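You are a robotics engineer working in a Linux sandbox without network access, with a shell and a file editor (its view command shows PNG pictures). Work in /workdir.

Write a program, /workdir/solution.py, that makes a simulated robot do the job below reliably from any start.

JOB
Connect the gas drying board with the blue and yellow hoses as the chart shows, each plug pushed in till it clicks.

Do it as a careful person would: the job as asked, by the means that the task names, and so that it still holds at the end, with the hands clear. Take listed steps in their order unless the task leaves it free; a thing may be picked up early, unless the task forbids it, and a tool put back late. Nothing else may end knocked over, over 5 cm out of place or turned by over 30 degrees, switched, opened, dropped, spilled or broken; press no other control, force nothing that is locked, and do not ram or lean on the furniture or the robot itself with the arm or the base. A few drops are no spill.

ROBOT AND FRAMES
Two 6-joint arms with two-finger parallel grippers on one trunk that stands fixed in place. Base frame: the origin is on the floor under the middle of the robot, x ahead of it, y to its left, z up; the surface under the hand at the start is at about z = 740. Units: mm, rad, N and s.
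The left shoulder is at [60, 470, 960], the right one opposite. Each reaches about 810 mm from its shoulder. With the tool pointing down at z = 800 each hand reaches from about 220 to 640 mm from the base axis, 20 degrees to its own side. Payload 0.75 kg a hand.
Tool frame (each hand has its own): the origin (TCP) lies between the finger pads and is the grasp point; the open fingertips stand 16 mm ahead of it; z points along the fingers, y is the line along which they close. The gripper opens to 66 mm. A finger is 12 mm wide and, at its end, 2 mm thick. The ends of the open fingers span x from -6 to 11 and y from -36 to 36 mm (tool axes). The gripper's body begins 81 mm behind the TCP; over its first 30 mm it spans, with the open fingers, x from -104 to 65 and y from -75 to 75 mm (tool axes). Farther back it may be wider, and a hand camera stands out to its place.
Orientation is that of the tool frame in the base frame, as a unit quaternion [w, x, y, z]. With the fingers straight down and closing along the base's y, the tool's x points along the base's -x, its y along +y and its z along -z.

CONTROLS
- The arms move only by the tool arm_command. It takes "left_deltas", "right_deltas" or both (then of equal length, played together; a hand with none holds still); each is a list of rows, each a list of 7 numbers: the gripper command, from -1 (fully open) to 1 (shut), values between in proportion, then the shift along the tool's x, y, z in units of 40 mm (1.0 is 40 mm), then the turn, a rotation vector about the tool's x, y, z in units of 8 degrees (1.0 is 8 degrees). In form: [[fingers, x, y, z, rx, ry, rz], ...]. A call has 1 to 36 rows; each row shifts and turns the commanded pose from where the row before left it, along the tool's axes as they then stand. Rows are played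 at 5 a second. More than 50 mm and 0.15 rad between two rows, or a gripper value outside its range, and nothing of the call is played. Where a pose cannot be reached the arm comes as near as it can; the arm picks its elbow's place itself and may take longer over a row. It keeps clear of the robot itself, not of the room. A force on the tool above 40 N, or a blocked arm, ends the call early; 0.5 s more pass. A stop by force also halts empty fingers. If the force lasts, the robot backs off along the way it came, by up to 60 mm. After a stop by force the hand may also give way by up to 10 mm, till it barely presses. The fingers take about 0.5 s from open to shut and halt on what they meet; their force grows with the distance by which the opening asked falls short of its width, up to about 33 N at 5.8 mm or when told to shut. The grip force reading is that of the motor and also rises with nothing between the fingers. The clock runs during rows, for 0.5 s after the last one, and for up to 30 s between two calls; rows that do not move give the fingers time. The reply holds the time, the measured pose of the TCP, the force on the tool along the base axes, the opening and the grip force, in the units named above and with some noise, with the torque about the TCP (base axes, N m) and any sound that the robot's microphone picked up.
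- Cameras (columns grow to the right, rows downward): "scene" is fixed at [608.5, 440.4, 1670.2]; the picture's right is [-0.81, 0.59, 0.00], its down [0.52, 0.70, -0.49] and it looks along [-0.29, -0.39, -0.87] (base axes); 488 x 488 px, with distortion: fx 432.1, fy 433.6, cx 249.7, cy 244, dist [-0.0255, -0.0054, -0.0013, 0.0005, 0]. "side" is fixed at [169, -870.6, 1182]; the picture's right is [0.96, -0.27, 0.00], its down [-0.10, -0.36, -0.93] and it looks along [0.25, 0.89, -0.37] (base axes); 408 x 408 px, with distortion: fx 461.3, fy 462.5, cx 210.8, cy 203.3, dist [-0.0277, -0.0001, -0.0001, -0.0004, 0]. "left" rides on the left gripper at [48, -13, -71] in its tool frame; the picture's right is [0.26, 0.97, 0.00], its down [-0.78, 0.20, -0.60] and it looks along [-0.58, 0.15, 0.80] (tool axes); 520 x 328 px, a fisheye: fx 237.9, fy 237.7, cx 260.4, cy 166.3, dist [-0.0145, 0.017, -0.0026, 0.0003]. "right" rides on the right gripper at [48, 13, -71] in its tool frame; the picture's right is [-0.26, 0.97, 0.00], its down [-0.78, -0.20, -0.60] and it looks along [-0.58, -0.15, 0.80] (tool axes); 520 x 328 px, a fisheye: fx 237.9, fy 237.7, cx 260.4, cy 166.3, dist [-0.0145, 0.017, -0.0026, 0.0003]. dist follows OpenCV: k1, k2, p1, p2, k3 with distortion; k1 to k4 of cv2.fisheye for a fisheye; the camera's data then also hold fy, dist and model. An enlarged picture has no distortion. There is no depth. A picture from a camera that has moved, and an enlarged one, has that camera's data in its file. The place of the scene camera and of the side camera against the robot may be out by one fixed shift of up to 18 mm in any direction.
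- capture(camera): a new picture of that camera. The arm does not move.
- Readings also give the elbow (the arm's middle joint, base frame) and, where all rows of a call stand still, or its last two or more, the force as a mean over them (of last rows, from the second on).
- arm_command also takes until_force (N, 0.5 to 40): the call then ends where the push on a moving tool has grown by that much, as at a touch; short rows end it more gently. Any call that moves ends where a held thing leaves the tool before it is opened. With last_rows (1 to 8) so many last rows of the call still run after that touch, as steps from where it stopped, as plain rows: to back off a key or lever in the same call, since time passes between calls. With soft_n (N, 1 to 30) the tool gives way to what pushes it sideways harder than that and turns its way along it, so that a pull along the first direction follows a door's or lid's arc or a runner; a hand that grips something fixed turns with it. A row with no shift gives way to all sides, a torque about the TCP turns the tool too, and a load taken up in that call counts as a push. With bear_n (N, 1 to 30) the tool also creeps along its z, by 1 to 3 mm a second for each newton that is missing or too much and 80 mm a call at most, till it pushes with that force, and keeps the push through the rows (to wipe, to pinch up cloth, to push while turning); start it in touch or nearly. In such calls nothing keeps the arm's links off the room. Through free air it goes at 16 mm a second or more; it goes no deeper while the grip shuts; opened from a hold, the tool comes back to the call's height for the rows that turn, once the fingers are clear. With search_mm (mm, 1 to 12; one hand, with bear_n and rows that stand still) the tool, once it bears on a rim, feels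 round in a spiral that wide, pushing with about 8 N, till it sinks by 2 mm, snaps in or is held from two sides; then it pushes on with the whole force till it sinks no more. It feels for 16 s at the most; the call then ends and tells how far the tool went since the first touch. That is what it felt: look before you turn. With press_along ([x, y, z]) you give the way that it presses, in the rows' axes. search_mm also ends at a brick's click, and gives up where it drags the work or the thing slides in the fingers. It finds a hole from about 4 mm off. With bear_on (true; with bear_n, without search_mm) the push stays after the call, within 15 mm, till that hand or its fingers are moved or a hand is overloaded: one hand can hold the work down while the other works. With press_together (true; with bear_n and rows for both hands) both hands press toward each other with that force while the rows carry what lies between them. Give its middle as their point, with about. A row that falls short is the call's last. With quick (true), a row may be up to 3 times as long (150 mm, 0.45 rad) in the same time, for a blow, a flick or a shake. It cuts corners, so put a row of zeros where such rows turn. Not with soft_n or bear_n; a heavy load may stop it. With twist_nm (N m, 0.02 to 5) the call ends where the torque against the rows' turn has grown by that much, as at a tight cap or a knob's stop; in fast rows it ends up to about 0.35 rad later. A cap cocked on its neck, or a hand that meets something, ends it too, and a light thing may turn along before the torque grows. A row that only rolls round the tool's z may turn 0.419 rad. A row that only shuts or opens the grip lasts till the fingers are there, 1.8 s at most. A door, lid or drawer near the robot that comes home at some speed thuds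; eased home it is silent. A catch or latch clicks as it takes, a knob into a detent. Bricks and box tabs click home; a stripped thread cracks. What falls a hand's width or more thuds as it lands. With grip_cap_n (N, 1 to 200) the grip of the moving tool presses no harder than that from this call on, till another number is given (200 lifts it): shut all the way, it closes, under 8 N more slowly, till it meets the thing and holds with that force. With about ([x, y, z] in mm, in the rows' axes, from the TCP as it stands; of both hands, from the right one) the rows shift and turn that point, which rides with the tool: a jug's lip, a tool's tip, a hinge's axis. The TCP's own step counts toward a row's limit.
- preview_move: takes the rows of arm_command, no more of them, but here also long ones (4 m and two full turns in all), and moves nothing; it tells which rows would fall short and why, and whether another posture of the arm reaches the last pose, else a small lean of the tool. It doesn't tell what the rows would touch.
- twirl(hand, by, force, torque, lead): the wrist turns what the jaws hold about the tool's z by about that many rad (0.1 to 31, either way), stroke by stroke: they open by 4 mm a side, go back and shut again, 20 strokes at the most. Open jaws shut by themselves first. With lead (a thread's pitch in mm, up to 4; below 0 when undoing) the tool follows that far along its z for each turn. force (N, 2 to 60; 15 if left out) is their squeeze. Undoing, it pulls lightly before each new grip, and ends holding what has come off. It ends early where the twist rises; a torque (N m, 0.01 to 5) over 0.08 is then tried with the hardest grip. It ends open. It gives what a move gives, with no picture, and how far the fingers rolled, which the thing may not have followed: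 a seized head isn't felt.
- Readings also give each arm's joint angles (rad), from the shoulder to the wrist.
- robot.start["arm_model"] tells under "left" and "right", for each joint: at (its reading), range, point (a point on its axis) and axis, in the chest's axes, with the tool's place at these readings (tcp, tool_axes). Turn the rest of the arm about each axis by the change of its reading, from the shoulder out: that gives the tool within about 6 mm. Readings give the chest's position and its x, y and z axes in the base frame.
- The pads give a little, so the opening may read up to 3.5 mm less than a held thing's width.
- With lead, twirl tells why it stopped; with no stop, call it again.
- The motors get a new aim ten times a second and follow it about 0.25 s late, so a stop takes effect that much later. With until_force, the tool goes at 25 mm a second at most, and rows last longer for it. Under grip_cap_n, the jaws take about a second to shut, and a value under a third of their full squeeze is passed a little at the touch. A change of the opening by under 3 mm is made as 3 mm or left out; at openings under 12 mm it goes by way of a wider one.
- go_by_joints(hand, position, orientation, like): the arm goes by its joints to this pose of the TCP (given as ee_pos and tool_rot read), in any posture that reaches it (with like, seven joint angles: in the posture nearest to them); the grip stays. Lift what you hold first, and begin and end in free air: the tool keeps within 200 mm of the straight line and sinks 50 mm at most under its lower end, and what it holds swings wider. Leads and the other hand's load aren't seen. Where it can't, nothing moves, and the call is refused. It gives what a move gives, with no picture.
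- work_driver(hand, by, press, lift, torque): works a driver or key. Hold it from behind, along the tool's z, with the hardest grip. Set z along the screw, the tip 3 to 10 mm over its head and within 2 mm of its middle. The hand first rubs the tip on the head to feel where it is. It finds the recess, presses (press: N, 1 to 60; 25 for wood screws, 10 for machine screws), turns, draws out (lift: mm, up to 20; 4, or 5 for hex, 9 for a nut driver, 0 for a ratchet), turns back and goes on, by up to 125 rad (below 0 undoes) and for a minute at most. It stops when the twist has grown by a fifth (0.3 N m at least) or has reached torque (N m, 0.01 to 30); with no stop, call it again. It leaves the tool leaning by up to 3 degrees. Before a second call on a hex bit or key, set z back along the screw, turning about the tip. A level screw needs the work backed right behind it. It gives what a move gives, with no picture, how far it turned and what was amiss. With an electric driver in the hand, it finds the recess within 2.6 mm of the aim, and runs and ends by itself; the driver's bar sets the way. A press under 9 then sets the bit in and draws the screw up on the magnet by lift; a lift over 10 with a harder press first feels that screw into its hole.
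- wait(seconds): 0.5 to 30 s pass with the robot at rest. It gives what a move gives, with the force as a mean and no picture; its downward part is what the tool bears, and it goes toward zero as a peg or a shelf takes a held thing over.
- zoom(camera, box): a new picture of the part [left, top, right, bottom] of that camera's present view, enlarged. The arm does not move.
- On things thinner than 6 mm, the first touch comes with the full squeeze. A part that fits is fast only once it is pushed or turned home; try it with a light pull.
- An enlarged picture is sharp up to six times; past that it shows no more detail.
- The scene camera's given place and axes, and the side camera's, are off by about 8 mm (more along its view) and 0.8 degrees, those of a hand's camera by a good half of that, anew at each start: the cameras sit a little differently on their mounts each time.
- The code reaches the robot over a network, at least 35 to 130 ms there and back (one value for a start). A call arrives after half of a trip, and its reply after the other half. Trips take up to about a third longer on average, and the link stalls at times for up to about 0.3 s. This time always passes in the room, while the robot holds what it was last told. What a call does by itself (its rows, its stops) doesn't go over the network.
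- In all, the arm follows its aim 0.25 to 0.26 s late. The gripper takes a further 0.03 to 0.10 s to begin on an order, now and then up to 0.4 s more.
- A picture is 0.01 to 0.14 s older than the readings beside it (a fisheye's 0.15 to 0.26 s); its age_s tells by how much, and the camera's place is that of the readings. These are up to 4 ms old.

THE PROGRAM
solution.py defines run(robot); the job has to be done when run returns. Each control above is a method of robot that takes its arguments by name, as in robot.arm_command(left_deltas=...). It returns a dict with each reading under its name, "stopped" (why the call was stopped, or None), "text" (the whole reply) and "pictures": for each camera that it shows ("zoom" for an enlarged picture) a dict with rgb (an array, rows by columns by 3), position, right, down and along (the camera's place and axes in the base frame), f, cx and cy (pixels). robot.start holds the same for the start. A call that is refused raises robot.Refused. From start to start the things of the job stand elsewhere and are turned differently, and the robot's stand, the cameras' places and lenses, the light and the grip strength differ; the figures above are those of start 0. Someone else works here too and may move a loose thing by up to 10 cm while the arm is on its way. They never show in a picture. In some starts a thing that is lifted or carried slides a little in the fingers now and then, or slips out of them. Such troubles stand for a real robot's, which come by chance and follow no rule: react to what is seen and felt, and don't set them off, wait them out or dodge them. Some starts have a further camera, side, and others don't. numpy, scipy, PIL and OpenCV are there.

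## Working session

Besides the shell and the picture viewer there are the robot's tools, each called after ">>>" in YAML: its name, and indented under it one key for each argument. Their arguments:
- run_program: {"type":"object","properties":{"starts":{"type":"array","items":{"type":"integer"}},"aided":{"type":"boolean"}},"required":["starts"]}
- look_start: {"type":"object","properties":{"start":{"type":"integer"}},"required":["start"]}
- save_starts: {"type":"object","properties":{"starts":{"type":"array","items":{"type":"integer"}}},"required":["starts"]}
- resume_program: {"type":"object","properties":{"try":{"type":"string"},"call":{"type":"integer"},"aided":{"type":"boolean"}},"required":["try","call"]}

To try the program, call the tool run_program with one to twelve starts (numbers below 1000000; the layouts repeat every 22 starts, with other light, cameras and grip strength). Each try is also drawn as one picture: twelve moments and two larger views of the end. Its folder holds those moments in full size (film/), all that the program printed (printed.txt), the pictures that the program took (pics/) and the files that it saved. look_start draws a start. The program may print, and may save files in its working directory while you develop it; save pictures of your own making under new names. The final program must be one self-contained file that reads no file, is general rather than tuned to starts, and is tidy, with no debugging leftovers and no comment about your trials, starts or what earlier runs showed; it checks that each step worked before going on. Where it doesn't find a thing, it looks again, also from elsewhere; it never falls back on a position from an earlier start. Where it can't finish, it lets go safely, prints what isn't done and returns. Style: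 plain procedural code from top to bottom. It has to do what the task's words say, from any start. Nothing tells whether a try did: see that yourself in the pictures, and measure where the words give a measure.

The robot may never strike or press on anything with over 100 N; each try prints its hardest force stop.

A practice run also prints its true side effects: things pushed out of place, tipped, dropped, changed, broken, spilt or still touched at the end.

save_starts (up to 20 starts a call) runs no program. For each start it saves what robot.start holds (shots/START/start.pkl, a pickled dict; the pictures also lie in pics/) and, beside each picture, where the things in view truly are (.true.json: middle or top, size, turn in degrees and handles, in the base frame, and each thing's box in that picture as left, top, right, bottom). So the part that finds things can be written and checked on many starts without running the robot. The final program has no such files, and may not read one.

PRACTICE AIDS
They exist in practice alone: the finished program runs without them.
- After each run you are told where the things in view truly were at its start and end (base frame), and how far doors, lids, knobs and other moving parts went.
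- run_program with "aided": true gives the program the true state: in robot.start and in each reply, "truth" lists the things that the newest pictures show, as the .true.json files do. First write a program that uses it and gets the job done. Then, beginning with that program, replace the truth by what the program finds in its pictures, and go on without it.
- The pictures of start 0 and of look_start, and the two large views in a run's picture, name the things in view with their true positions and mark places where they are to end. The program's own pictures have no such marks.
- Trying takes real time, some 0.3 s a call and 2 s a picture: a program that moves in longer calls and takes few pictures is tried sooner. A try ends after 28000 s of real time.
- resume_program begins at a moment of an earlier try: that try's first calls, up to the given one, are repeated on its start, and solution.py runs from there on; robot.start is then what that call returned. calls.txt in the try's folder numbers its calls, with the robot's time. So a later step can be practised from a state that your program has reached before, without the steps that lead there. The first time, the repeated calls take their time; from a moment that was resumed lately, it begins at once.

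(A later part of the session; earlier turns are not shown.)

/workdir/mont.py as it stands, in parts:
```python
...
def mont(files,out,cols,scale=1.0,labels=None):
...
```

View /workdir/v/a.png

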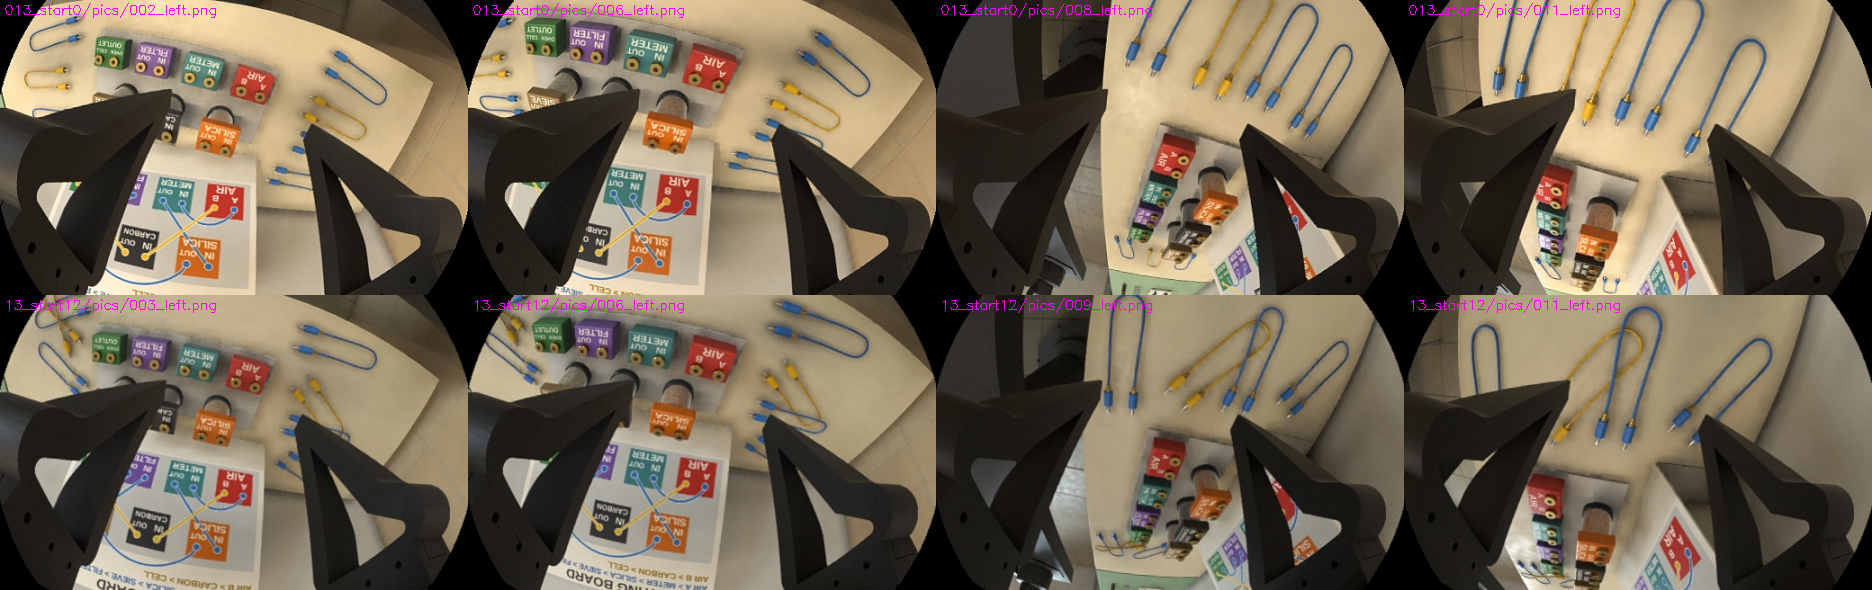

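```bash
cd /workdir; ls; ls src runs; cat src/00_head.py src/10_arm.py dbg.py
```

```text
a1.py
dbg.py
dev.py
e1.py
e2.py
e3.py
e4.py
e5.py
e6.py
geo.py
kin.py
mont.py
pics
runs
shots
solution.py
src
start0
v
runs:
002_start1
004_start0
005_start0
006_start0
007_start0
008_start0
009_start0
010_start0
010_start5
011_start0
012_start0
013_start0
013_start12
013_start14
013_start17
013_start6
013_start9

src:
00_head.py
10_arm.py
"""Connect the gas drying board with its seven hoses.

Units are mm, rad and N, in the robot's base frame unless a name says otherwise.
"""

import itertools

import cv2
import numpy as np
from scipy import ndimage
from scipy.spatial.transform import Rotation

HANDS = ("left", "right")
SIDE = {"left": 1, "right": -1}
OTHER = {"left": "right", "right": "left"}
UP = np.array([0.0, 0.0, 1.0])
DEG = np.pi / 180
TABLE_Z = 740.0
JOINTS = [0, 1, 3, 4, 5, 6]
FULL_OPENING = 66.0

ARM = {}
WORLD = {}


# ---------------------------------------------------------------- geometry


def unit(v):
    v = np.asarray(v, float)
    return v / np.maximum(np.linalg.norm(v, axis=-1, keepdims=True), 1e-12)


def turn(rotvec):
    return cv2.Rodrigues(np.asarray(rotvec, float))[0]


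def rotvec_of(frame):
    return Rotation.from_matrix(frame).as_rotvec()


def about_z(angle):
    c, s = np.cos(angle), np.sin(angle)
    return np.array([[c, -s, 0], [s, c, 0], [0, 0, 1]])


def about_y(angle):
    c, s = np.cos(angle), np.sin(angle)
    return np.array([[c, 0, s], [0, 1, 0], [-s, 0, c]])


def heading(azimuth):
    return np.array([np.cos(azimuth), np.sin(azimuth), 0.0])


def azimuth_of(v):
    return np.arctan2(v[1], v[0])


def angle_between(a, b):
    return np.arccos(np.clip(unit(a) @ unit(b), -1, 1))


def tool_frame(azimuth, tilt):
    """Fingers leaning from straight down toward the azimuth; a positive tilt has the camera below."""
    return about_z(azimuth) @ about_y(np.pi - tilt)


# ---------------------------------------------------------------- kinematics


def picture_axes(picture):
    u, _, v = np.linalg.svd(np.array([picture["right"], picture["down"], picture["along"]]).T)
    return u @ v


def read_arms(robot):
    start = robot.start
    for hand in HANDS:
        model = start["arm_model"][hand]
        points, at = np.array(model["point"]), np.array(model["at"])[JOINTS]
        sense = np.sign(model["axis"][0][2])
        upper = points[3] - points[1]
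        ARM[hand] = {
            "shoulder": points[1] + np.round(start["chest position"]),
            "sense": sense,
            "upper": np.linalg.norm(upper),
            "crank": np.arctan2(upper @ heading(sense * at[0]), upper[2]) - at[1],
            "fore": np.linalg.norm(points[5] - points[3]),
            "tool": np.linalg.norm(model["tcp"] - points[5]),
            "limits": np.array(model["range"])[JOINTS],
            "errors": np.zeros(len(ERROR_SPREAD)),
            "command": at,
            "grip": -1.0,
        }
        position, frame = forward(hand, at)
        picture = start["pictures"][hand]
        ARM[hand]["mount"] = frame.T @ (picture["position"] - position), frame.T @ picture_axes(picture)
    take_readings(start)


def chain(hand, q):
    """Elbow, wrist, the forearm's frame and the tool's frame at these joint angles."""
    arm = ARM[hand]
    plane = about_z(arm["sense"] * q[0])
    elbow = arm["shoulder"] + arm["upper"] * (plane @ about_y(q[1] + arm["crank"]))[:, 2]
    fore = plane @ about_y(q[1] + q[2])
    frame = fore @ about_z(arm["sense"] * q[3]) @ about_y(q[4]) @ about_z(arm["sense"] * q[5])
    return elbow, elbow + arm["fore"] * fore[:, 2], fore, frame


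def forward(hand, q):
    _, wrist, _, frame = chain(hand, q)
    return wrist + ARM[hand]["tool"] * frame[:, 2], frame


def arm_angles(hand, wrist):
    """The first three joint angles for this place of the wrist, or None out of reach."""
    arm = ARM[hand]
    reach, upper, fore = wrist - arm["shoulder"], arm["upper"], arm["fore"]
    cosine = (reach @ reach - upper ** 2 - fore ** 2) / (2 * upper * fore)
    if abs(cosine) > 1:
        return None
    bend = np.arccos(cosine)
    lean = np.arctan2(np.hypot(reach[0], reach[1]), reach[2])
    lean -= np.arctan2(fore * np.sin(bend), upper + fore * cosine)
    return np.array([arm["sense"] * azimuth_of(reach), lean - arm["crank"], bend + arm["crank"]])


def inverse(hand, position, frame):
    """Joint angles, with the wrist bent forward, for a pose of the tool, or None out of reach."""
    arm = ARM[hand]
    first = arm_angles(hand, position - arm["tool"] * frame[:, 2])
    if first is None:
        return None
    m = (about_z(arm["sense"] * first[0]) @ about_y(first[1] + first[2])).T @ frame
    q = np.r_[first, arm["sense"] * np.arctan2(m[1, 2], m[0, 2]), np.arccos(np.clip(m[2, 2], -1, 1)),
              arm["sense"] * np.arctan2(m[2, 1], -m[2, 0])]
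    inside = (q > arm["limits"][:, 0] + 0.08) & (q < arm["limits"][:, 1] - 0.08)
    return q if inside.all() else None


ERROR_SPREAD = np.ones(1)


def true_angles(hand, q, errors=None):
    return q


def read_angles(hand, q):
    """What the joints read when they truly stand at q."""
    guess = q
    for _ in range(3):
        guess = guess + q - true_angles(hand, guess)
    return guess


def take_readings(reply):
    for hand in HANDS:
        if hand + "_joint angles" in reply:
            ARM[hand]["read"] = np.array(reply[hand + "_joint angles"])[JOINTS]
            ARM[hand]["width"] = reply[hand + "_width"]
            ARM[hand]["force"] = np.array(reply.get(hand + "_mean force", reply[hand + "_wrist_force"]))
    return reply


def angles_now(hand):
    return true_angles(hand, ARM[hand]["read"])


def pose_now(hand):
    return forward(hand, angles_now(hand))


# ---------------------------------------------------------------- motion


def rows_along(hand, path):
    """Rows of arm_command that take the commanded pose through these joint readings."""
    position, frame = forward(hand, ARM[hand]["command"])
    rows = []
    for q in path:
        next_position, next_frame = forward(hand, q)
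        shift = frame.T @ (next_position - position) / 40
        spin = rotvec_of(frame.T @ next_frame) / (8 * DEG)
        rows.append([ARM[hand]["grip"]] + shift.tolist() + spin.tolist())
        position, frame = next_position, next_frame
    return rows


def play(robot, paths, rest=1, **options):
    """Play paths of commanded joint angles, of equal length for both hands; gives the last reply."""
    paths = {hand: list(path) + [path[-1]] * rest for hand, path in paths.items()}
    length = len(next(iter(paths.values())))
    for first in range(0, length, 36):
        rows = {hand + "_deltas": rows_along(hand, path[first:first + 36]) for hand, path in paths.items()}
        reply = take_readings(robot.arm_command(**rows, **options))
        for hand, path in paths.items():
            ARM[hand]["command"] = ARM[hand]["read"] if reply["stopped"] else path[first:first + 36][-1]
        if reply["stopped"]:
            break
    return reply


def between(hand, start, goal, share):
    """Joint angles on the way: the tool's point goes straight and the wrist joints turn evenly."""
    q = start + share * (goal - start)
    position = (1 - share) * forward(hand, start)[0] + share * forward(hand, goal)[0]
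    for _ in range(8):
        here, frame = forward(hand, q)
        miss = position - here
        if miss @ miss < 0.01:
            break
        slopes = np.array([forward(hand, q + 1e-4 * np.eye(6)[j])[0] - here for j in range(3)]).T / 1e-4
        q[:3] += np.linalg.solve(slopes.T @ slopes + 400 * np.eye(3), slopes.T @ miss)
    return q


def rows_needed(hand, path, speed):
    """How much longer than one row the largest step of this path is."""
    poses = [forward(hand, q) for q in path]
    shift = max(np.linalg.norm(a[0] - b[0]) for a, b in zip(poses, poses[1:]))
    spin = max(np.linalg.norm(rotvec_of(a[1].T @ b[1])) for a, b in zip(poses, poses[1:]))
    return max(shift / speed, spin / min(0.135, speed / 200), np.abs(np.diff(path, axis=0)).max() / 0.17)


def leg(starts, goals, speed):
    """Paths of equal length from the starts to the goals, easing in and out."""
    count = 2
    while True:
        even = np.linspace(0, 1, count + 1)
        shares = 0.5 * even + 0.25 * (1 - np.cos(np.pi * even))
        paths = {hand: [between(hand, starts[hand], goals.get(hand, starts[hand]), s) for s in shares]
                 for hand in starts}
        excess = max(rows_needed(hand, path, speed) for hand, path in paths.items())
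        if excess <= 1:
            return {hand: path[1:] for hand, path in paths.items()}
        count = int(np.ceil(count * excess))


def go(robot, *waypoints, speed=35, rest=1):
    """Move through waypoints, each a dict of true joint angles by hand."""
    hands = {hand for goals in waypoints for hand in goals}
    paths = {hand: [ARM[hand]["command"]] for hand in hands}
    for goals in waypoints:
        goals = {hand: read_angles(hand, q) for hand, q in goals.items()}
        for hand, path in leg({hand: paths[hand][-1] for hand in hands}, goals, speed).items():
            paths[hand] += path
    return play(robot, {hand: path[1:] for hand, path in paths.items()}, rest)


def set_opening(hand, width):
    ARM[hand]["grip"] = float(1 - 2 * width / FULL_OPENING)


# ---- dev only: log every call
import pickle as _pk, time as _tm
_run = run
class _Rec:
    def __init__(s, r): s._r = r; s.start = r.start; s.Refused = r.Refused; s.log = [('start', {}, s._strip(r.start))]
    def _strip(s, x):
        x = dict(x); x['pictures'] = {c: dict(p, rgb=cv2.imencode('.png', p['rgb'])[1].tobytes()) for c, p in x.get('pictures', {}).items()}
        return x
    def __getattr__(s, n):
        def f(**k):
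            try: x = getattr(s._r, n)(**k)
            except s.Refused as e:
                s.log.append((n, k, ('refused', str(e)))); raise
            s.log.append((n, k, s._strip(x))); return x
        return f
def run(robot):
    r = _Rec(robot)
    try: _run(r)
    finally: _pk.dump(r.log, open('log.pkl', 'wb'))
```

```bash
cd /workdir; cat e6.py geo.py mont.py; ls runs/013_start0 runs/013_start0/pics
```

```text
def run(robot):
    read_arms(robot)
    def at(h,p,az,tilt): return inverse(h,np.array(p,float),tool_frame(az*DEG,tilt*DEG))
    park={h:at(h,[330,SIDE[h]*380,1050],0,0) for h in HANDS}
    for h in HANDS:
        s=SIDE[h]
        go(robot,{OTHER[h]:park[OTHER[h]]},{h:at(h,[350,30+s*40,1060],0,0)}); robot.capture(camera=h)
        robot.zoom(camera=h,box=[110,0,410,200])
        go(robot,{h:at(h,[330,30+s*60,1000],0,15)}); robot.capture(camera=h)
        go(robot,{h:at(h,[380,30+s*270,980],-s*90,0)}); robot.capture(camera=h)
        go(robot,{h:at(h,[520,30+s*300,920],-s*90,-5)}); robot.capture(camera=h)
    go(robot,park); robot.capture(camera='scene')
import numpy as np, cv2, json, pickle
from scipy.spatial.transform import Rotation as Rot
def load(path):
    p=json.load(open(path+'.json'))
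    for k in ('position','right','down','along'): p[k]=np.array(p[k])
    p['rgb']=cv2.imread(path+'.png')[:,:,::-1].copy()
    return p
def camR(p): return np.array([p['right'],p['down'],p['along']]).T
def rays(p,uv):
    uv=np.atleast_2d(np.asarray(uv,float))
    K=np.array([[p['f'],0,p['cx']],[0,p.get('fy',p['f']),p['cy']],[0,0,1]])
    m=p.get('model')
    if m=='fisheye': xy=cv2.fisheye.undistortPoints(uv[:,None],K,np.array(p['dist'],float))[:,0]
    elif m=='radial': xy=cv2.undistortPoints(uv[:,None],K,np.array(p['dist'],float))[:,0]
    else: xy=(uv-[p['cx'],p['cy']])/p['f']
    d=np.c_[xy,np.ones(len(xy))]@camR(p).T
    return d/np.linalg.norm(d,axis=1)[:,None]
def tri(ps,uvs):
    A=np.zeros((3,3));b=np.zeros(3)
    for p,uv in zip(ps,uvs):
        d=rays(p,uv)[0];M=np.eye(3)-np.outer(d,d);A+=M;b+=M@p['position']
    return np.linalg.solve(A,b)
def onz(p,uv,z):
    d=rays(p,uv);return p['position']+d*((z-p['position'][2])/d[:,2])[:,None]
import sys, cv2, numpy as np
def mont(files,out,cols,scale=1.0,labels=None):
    ims=[cv2.imread(f) if isinstance(f,str) else f for f in files]
    ims=[cv2.resize(i,None,fx=scale,fy=scale,interpolation=cv2.INTER_CUBIC if scale>1 else cv2.INTER_AREA) for i in ims]
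    h=max(i.shape[0] for i in ims); w=max(i.shape[1] for i in ims)
    rows=(len(ims)+cols-1)//cols
    M=np.zeros((rows*h,cols*w,3),np.uint8)
    for k,i in enumerate(ims):
        r,c=divmod(k,cols); M[r*h:r*h+i.shape[0],c*w:c*w+i.shape[1]]=i
        lab=labels[k] if labels else (files[k][-28:] if isinstance(files[k],str) else str(k))
        cv2.putText(M,lab,(c*w+4,r*h+14),cv2.FONT_HERSHEY_SIMPLEX,0.45,(255,0,255),1)
    cv2.imwrite(out,M)
if __name__=='__main__':
    mont(sys.argv[4:],sys.argv[1],int(sys.argv[2]),float(sys.argv[3]))
runs/013_start0:
calls.txt
film
film.png
log.pkl
pics
printed.txt
solution.py

runs/013_start0/pics:
000_left.json
000_left.png
000_right.json
000_right.png
000_scene.json
000_scene.png
000_side.json
000_side.png
002_left.json
002_left.png
003_zoom.json
003_zoom.png
006_left.json
006_left.png
008_left.json
008_left.png
011_left.json
011_left.png
```

```bash
cd /workdir; python3 mont.py v/a.png 2 1.5 runs/013_start0/pics/002_left.png runs/013_start0/pics/006_left.png runs/013_start0/pics/008_left.png runs/013_start0/pics/011_left.png; python3 mont.py v/b.png 2 1.5 runs/013_start0/pics/003_zoom.png runs/013_start12/pics/003_zoom.png; cat runs/013_start0/pics/002_left.json; cat runs/013_start0/pics/003_zoom.json
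```

```text
{"position": [303.4, 55.7, 1132.2], "right": [-0.2602, 0.9655, -0.0008], "down": [0.775, 0.2093, 0.5962], "along": [0.5759, 0.1545, -0.8028], "f": 237.9, "cx": 260.4, "cy": 166.3, "fy": 237.7, "dist": [-0.0145, 0.017, -0.0026, 0.0003], "model": "fisheye", "age_s": 0.215}{"position": [303.4, 55.7, 1132.2], "right": [-0.2602, 0.9655, -0.0008], "down": [0.775, 0.2093, 0.5962], "along": [0.5759, 0.1545, -0.8028], "f": 282.0, "cx": 260.8, "cy": 380.9, "age_s": 0.218}[ WARN:0@0.016] global loadsave.cpp:275 findDecoder imread_('runs/013_start12/pics/003_zoom.png'): can't open/read file: check file path/integrity
Traceback (most recent call last):
  File "/workdir/mont.py", line 14, in <module>
    mont(sys.argv[4:],sys.argv[1],int(sys.argv[2]),float(sys.argv[3]))
    ~~~~^^^^^^^^^^^^^^^^^^^^^^^^^^^^^^^^^^^^^^^^^^^^^^^^^^^^^^^^^^^^^^
  File "/workdir/mont.py", line 4, in mont
    ims=[cv2.resize(i,None,fx=scale,fy=scale,interpolation=cv2.INTER_CUBIC if scale>1 else cv2.INTER_AREA) for i in ims]
         ~~~~~~~~~~^^^^^^^^^^^^^^^^^^^^^^^^^^^^^^^^^^^^^^^^^^^^^^^^^^^^^^^^^^^^^^^^^^^^^^^^^^^^^^^^^^^^^^^
cv2.error: OpenCV(4.12.0) /io/opencv/modules/imgproc/src/resize.cpp:4208: error: (-215:Assertion failed) !ssize.empty() in function 'resize'
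```

View /workdir/v/a.png

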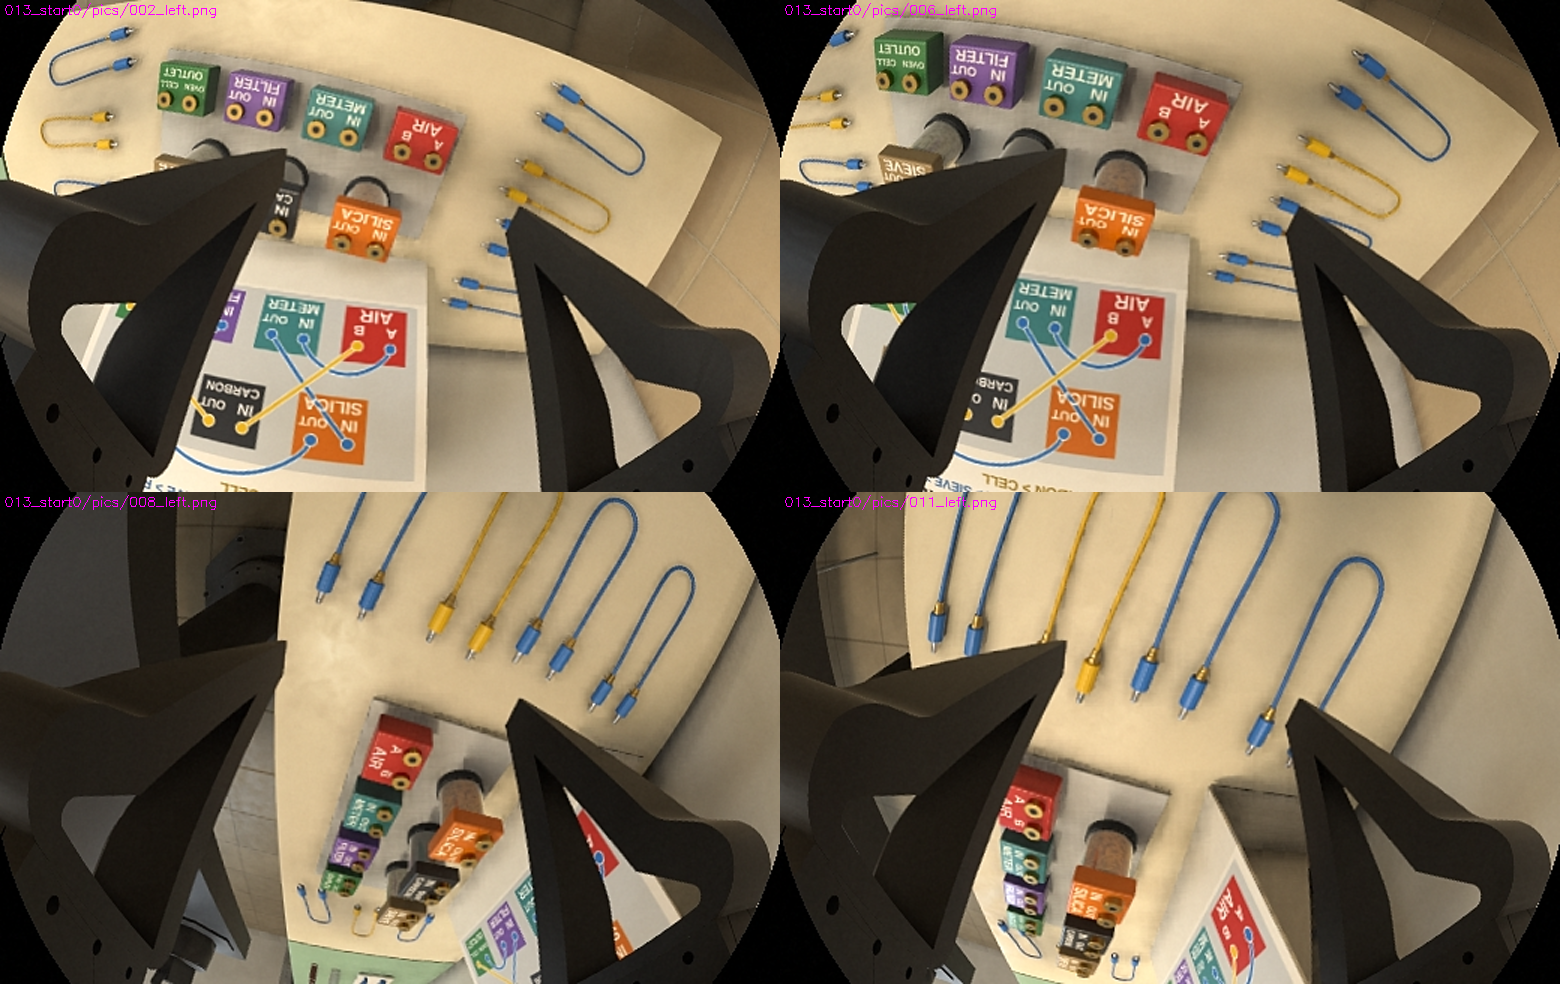

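View /workdir/v/b.png

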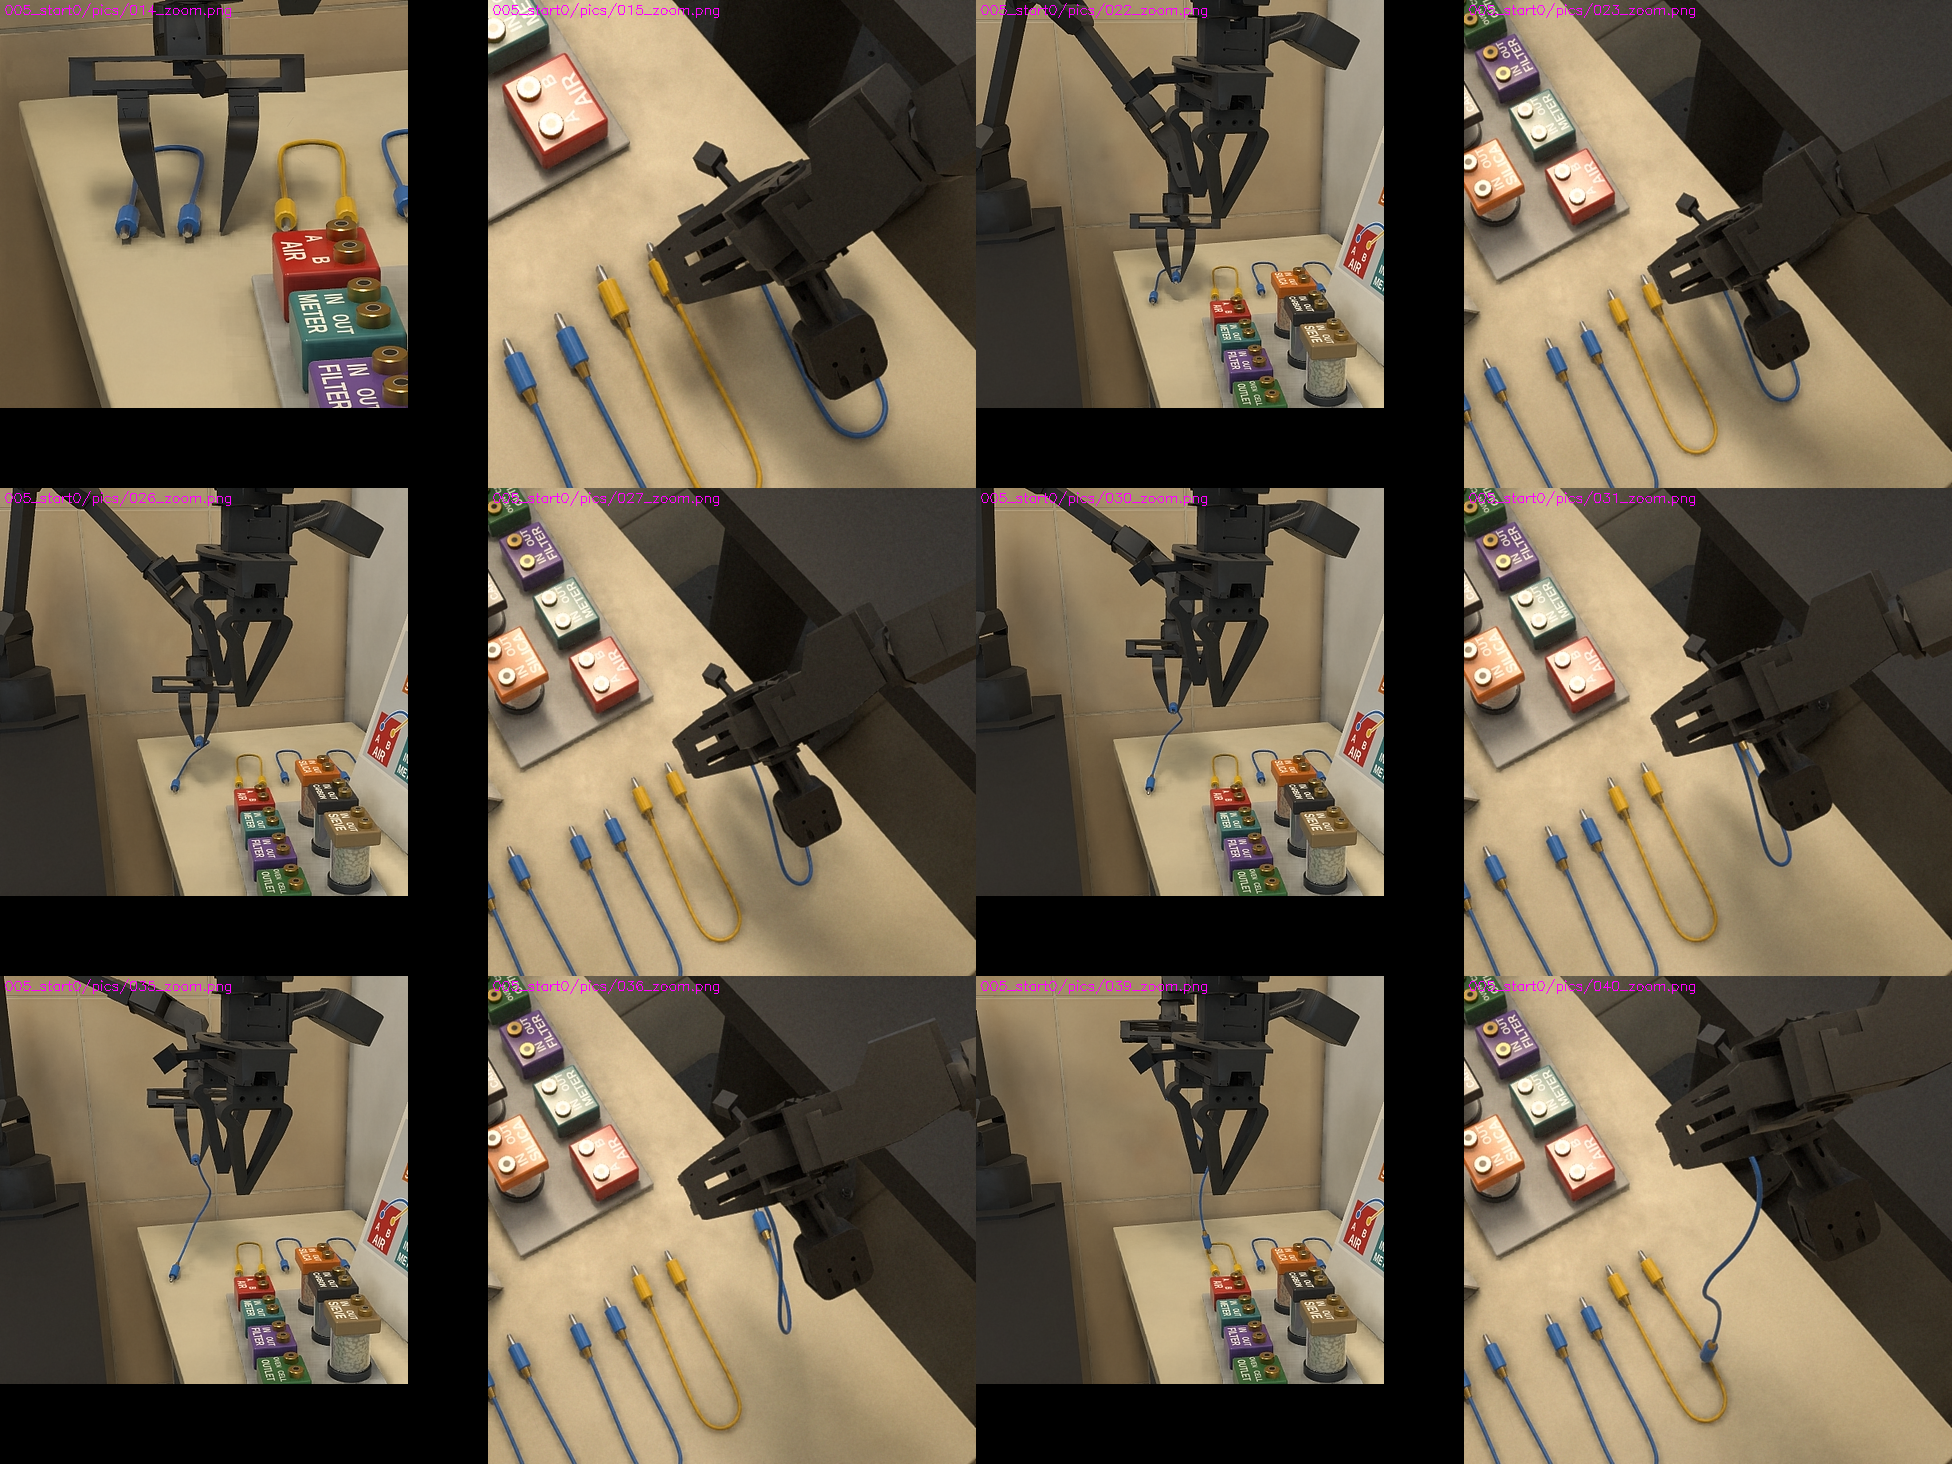

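```bash
cd /workdir; for r in 005 006 007 008 009 011 012; do echo $r $(ls runs/${r}_start0/pics/*.png | xargs -n1 basename | tr '\n' ' ' | sed 's/.png//g'); done | cut -c1-700; cat e5.py | head -70
```

```text
005 000_left 000_right 000_scene 000_side 004_left 006_left 008_left 009_zoom 010_zoom 013_left 014_zoom 015_zoom 018_left 021_left 022_zoom 023_zoom 025_left 026_zoom 027_zoom 029_left 030_zoom 031_zoom 034_left 035_zoom 036_zoom 038_left 039_zoom 040_zoom 043_left 044_zoom 045_zoom
006 000_left 000_right 000_scene 000_side 003_zoom 004_right 007_zoom 008_zoom 010_zoom
007 000_left 000_right 000_scene 000_side 005_left 007_left 008_zoom 011_left 013_left 016_left 017_zoom 019_left 020_zoom 021_zoom 022_zoom
008 022_zoom 023_zoom 024_zoom 026_zoom 027_zoom 028_zoom 031_zoom 032_zoom 033_zoom
009 026_zoom 027_zoom 032_zoom 033_zoom 036_zoom 037_zoom 042_zoom 043_zoom 049_zoom 050_zoom 052_zoom 053_zoom
011 024_zoom 025_zoom 028_zoom 029_zoom 031_zoom 032_zoom
012 032_zoom 033_zoom 035_zoom 036_zoom 038_zoom 039_zoom 042_zoom 043_zoom
def run(robot):
    init(robot); S['quiet']=1; log=[]
    def mv(h,*a,**k):
        r=move(h,*a,**k); log.append((h,S[h]['cp'].copy(),S[h]['cR'].copy(),{k:v for k,v in r.items() if k not in('pictures','text')}))
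    move('right',[250,-450,1100])
    rng=np.random.default_rng(0)
    h='left'
    for P,R in (([380,150,900.],insR(-85,55)),([400,100,950.],insR(10,55))):
        move(h,[350,200,1000],insR(-50,10)); mv(h,P,R,hold=2)
        for ax in range(3):
            for d in [1]*2+[2]*4+[-2]*10+[2]*5:
                mv(h,S[h]['cp']+np.eye(3)[ax]*d,hold=1)
        for i in range(25):
            mv(h,np.array(P)+rng.normal(size=3)*12,Rot.from_rotvec(rng.normal(size=3)*0.04).as_matrix()@R,hold=rng.integers(0,6))
    pickle.dump(log,open('log.pkl','wb'))
```

```bash
cd /workdir; python3 mont.py v/a.png 3 1.2 runs/007_start0/pics/019_left.png runs/007_start0/pics/017_zoom.png runs/007_start0/pics/020_zoom.png runs/012_start0/pics/032_zoom.png runs/012_start0/pics/038_zoom.png runs/012_start0/pics/042_zoom.png
```

```text
(no output)
```

View /workdir/v/a.png

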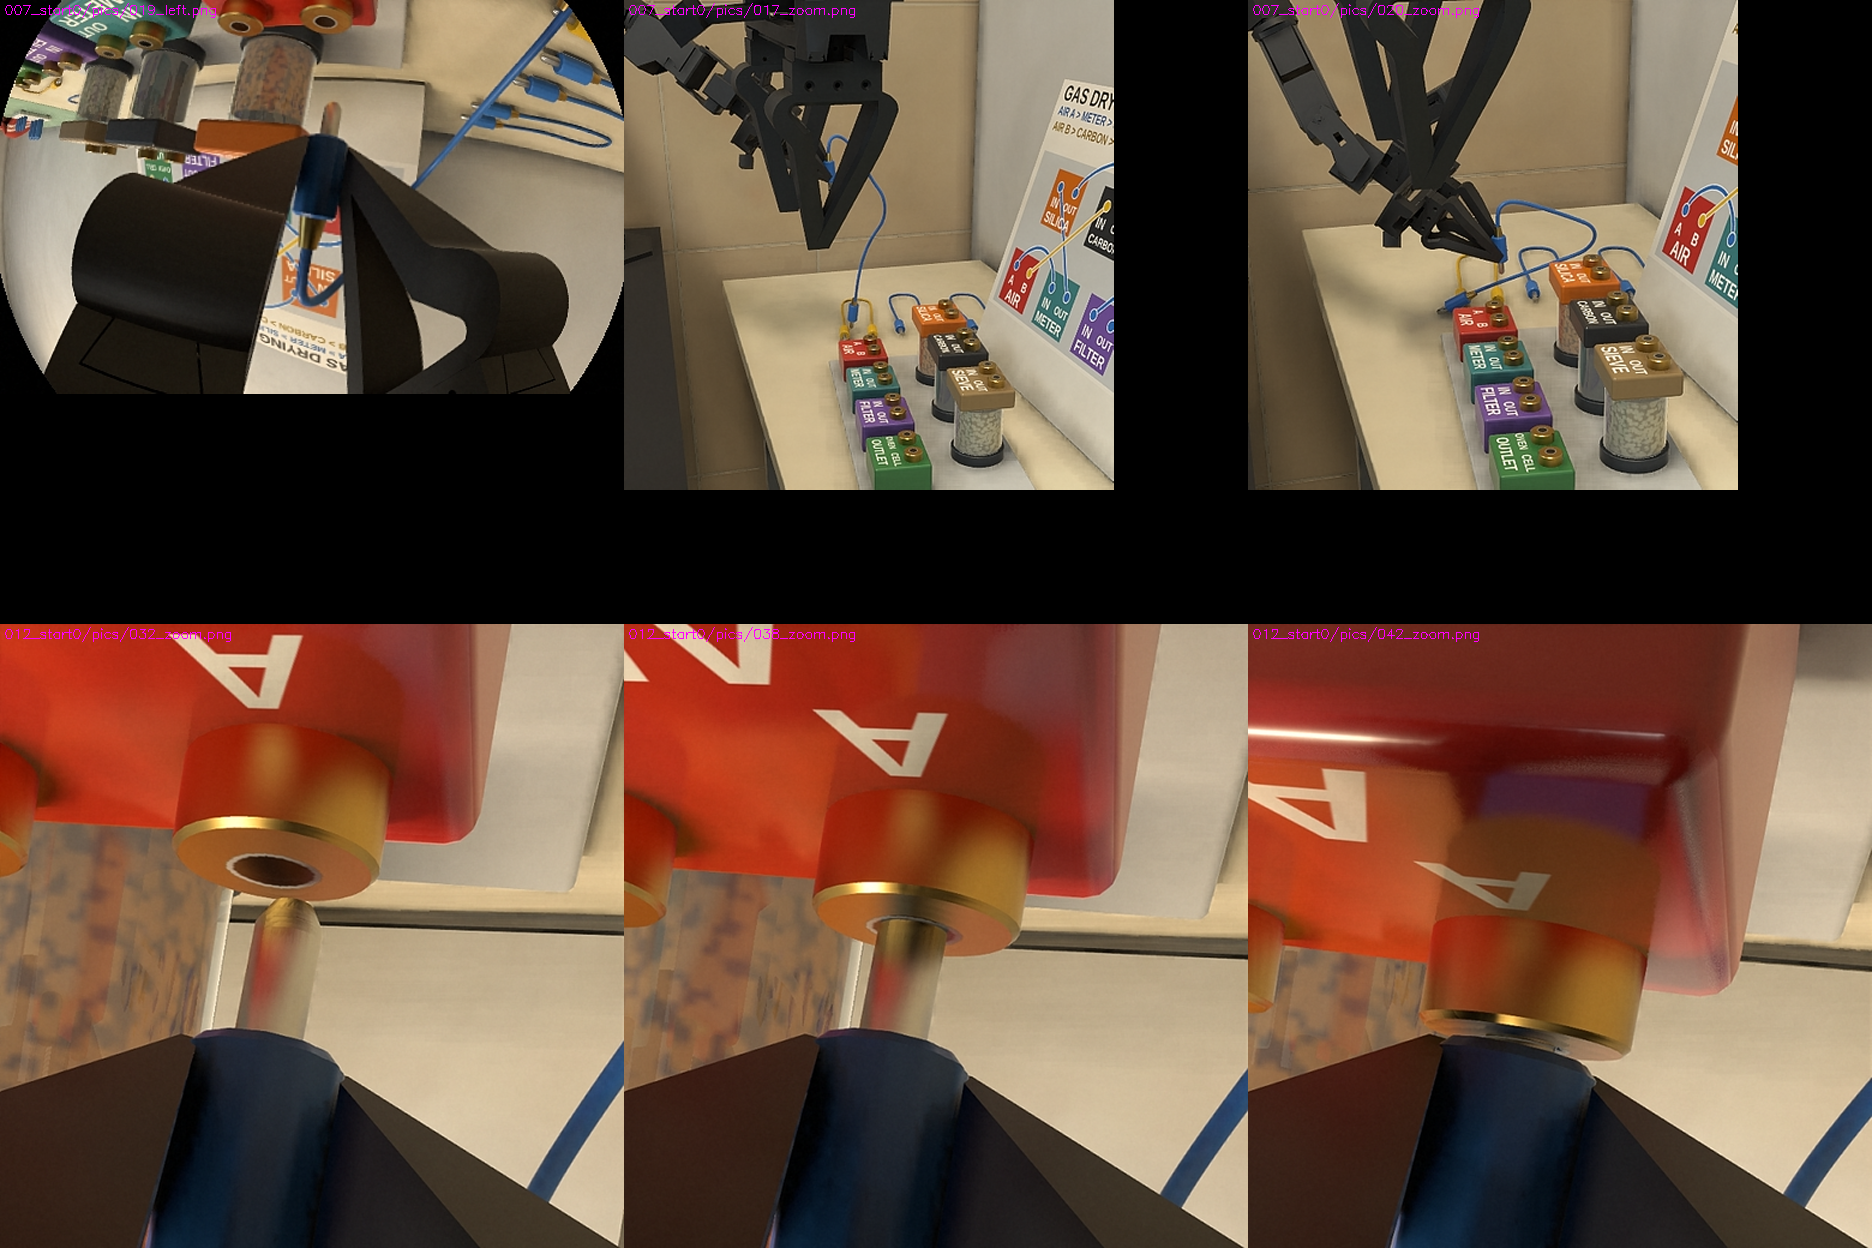

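```bash
cd /workdir; cat > lg.py <<'E'
import pickle, cv2, numpy as np, glob
def load(run):
    L=pickle.load(open(f'/workdir/runs/{run}/log.pkl','rb'))
    return L
def dec(reply):
    r=dict(reply); r['pictures']={c:dict(p,rgb=cv2.imdecode(np.frombuffer(p['rgb'],np.uint8),1)) for c,p in reply.get('pictures',{}).items()}
    return r
def src(extra=''):
    g={}
    exec(compile(''.join(open(f).read() for f in sorted(glob.glob('/workdir/src/*.py')))+extra,'SRC','exec'),g)
    return g
class Fake:
    def __init__(s,start): s.start=start
E
python3 - <<'E'
import lg, json, glob, numpy as np
from mont import mont
ims=[];lab=[]
for s in (0,6,9,12,14,17):
    L=lg.load(f'013_start{s}')
    caps=[x for x in L if x[0] in('capture','zoom')]
    r=lg.dec(caps[0][2]); ims.append(r['pictures']['left']['rgb'][:,:,::-1]); lab.append(str(s))
    if s==0: print({k:v for k,v in r.items() if k not in('pictures','text')}); print(lg.dec(caps[1][2])['pictures']['zoom']['rgb'].shape)
mont(ims,'v/a.png',3,1.2,lab)
for s in range(0,22,3):
    t=json.load(open(f'shots/{s}/pics/000_scene.true.json'))
    if s==0: print(str(t)[:900])
E
```

```text
{'stopped': None, 'taken': ''}
(520, 520, 3)
{'time_s': 0.0, 'things': [{'name': 'blue gas hose', 'centre': [354.0, 364.0, 743.0], 'corners': [[382.0, 418.0, 742.0], [353.0, 425.0, 742.0], [319.0, 297.0, 747.0], [358.0, 288.0, 747.0]], 'top_z': 747.0, 'box': [302, 332, 347, 398]}, {'name': 'blue hose plug', 'centre': [314.0, 275.0, 747.0], 'size': [14.0, 14.0, 49.0], 'yaw': 163.0, 'tilt': 90, 'foot_top_z': [740.0, 754.0], 'box': [308, 313, 321, 332]}, {'name': 'blue hose plug', 'centre': [353.0, 266.0, 747.0], 'size': [14.0, 14.0, 49.0], 'yaw': -8.0, 'tilt': 90, 'foot_top_z': [740.0, 754.0], 'box': [292, 319, 304, 340]}, {'name': 'blue gas hose', 'centre':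 [346.0, -362.0, 743.0], 'corners': [[370.0, -419.0, 742.0], [355.0, -287.0, 747.0], [315.0, -293.0, 747.0], [340.0, -423.0, 742.0]], 'top_z': 747.0, 'box': [139, 138, 179, 170]}, {'name': 'blue hose plug', 'centre': [312.0, -270.0, 747.0], 'size': [14.0, 14.0, 49.0], 'yaw': 12.0,
```

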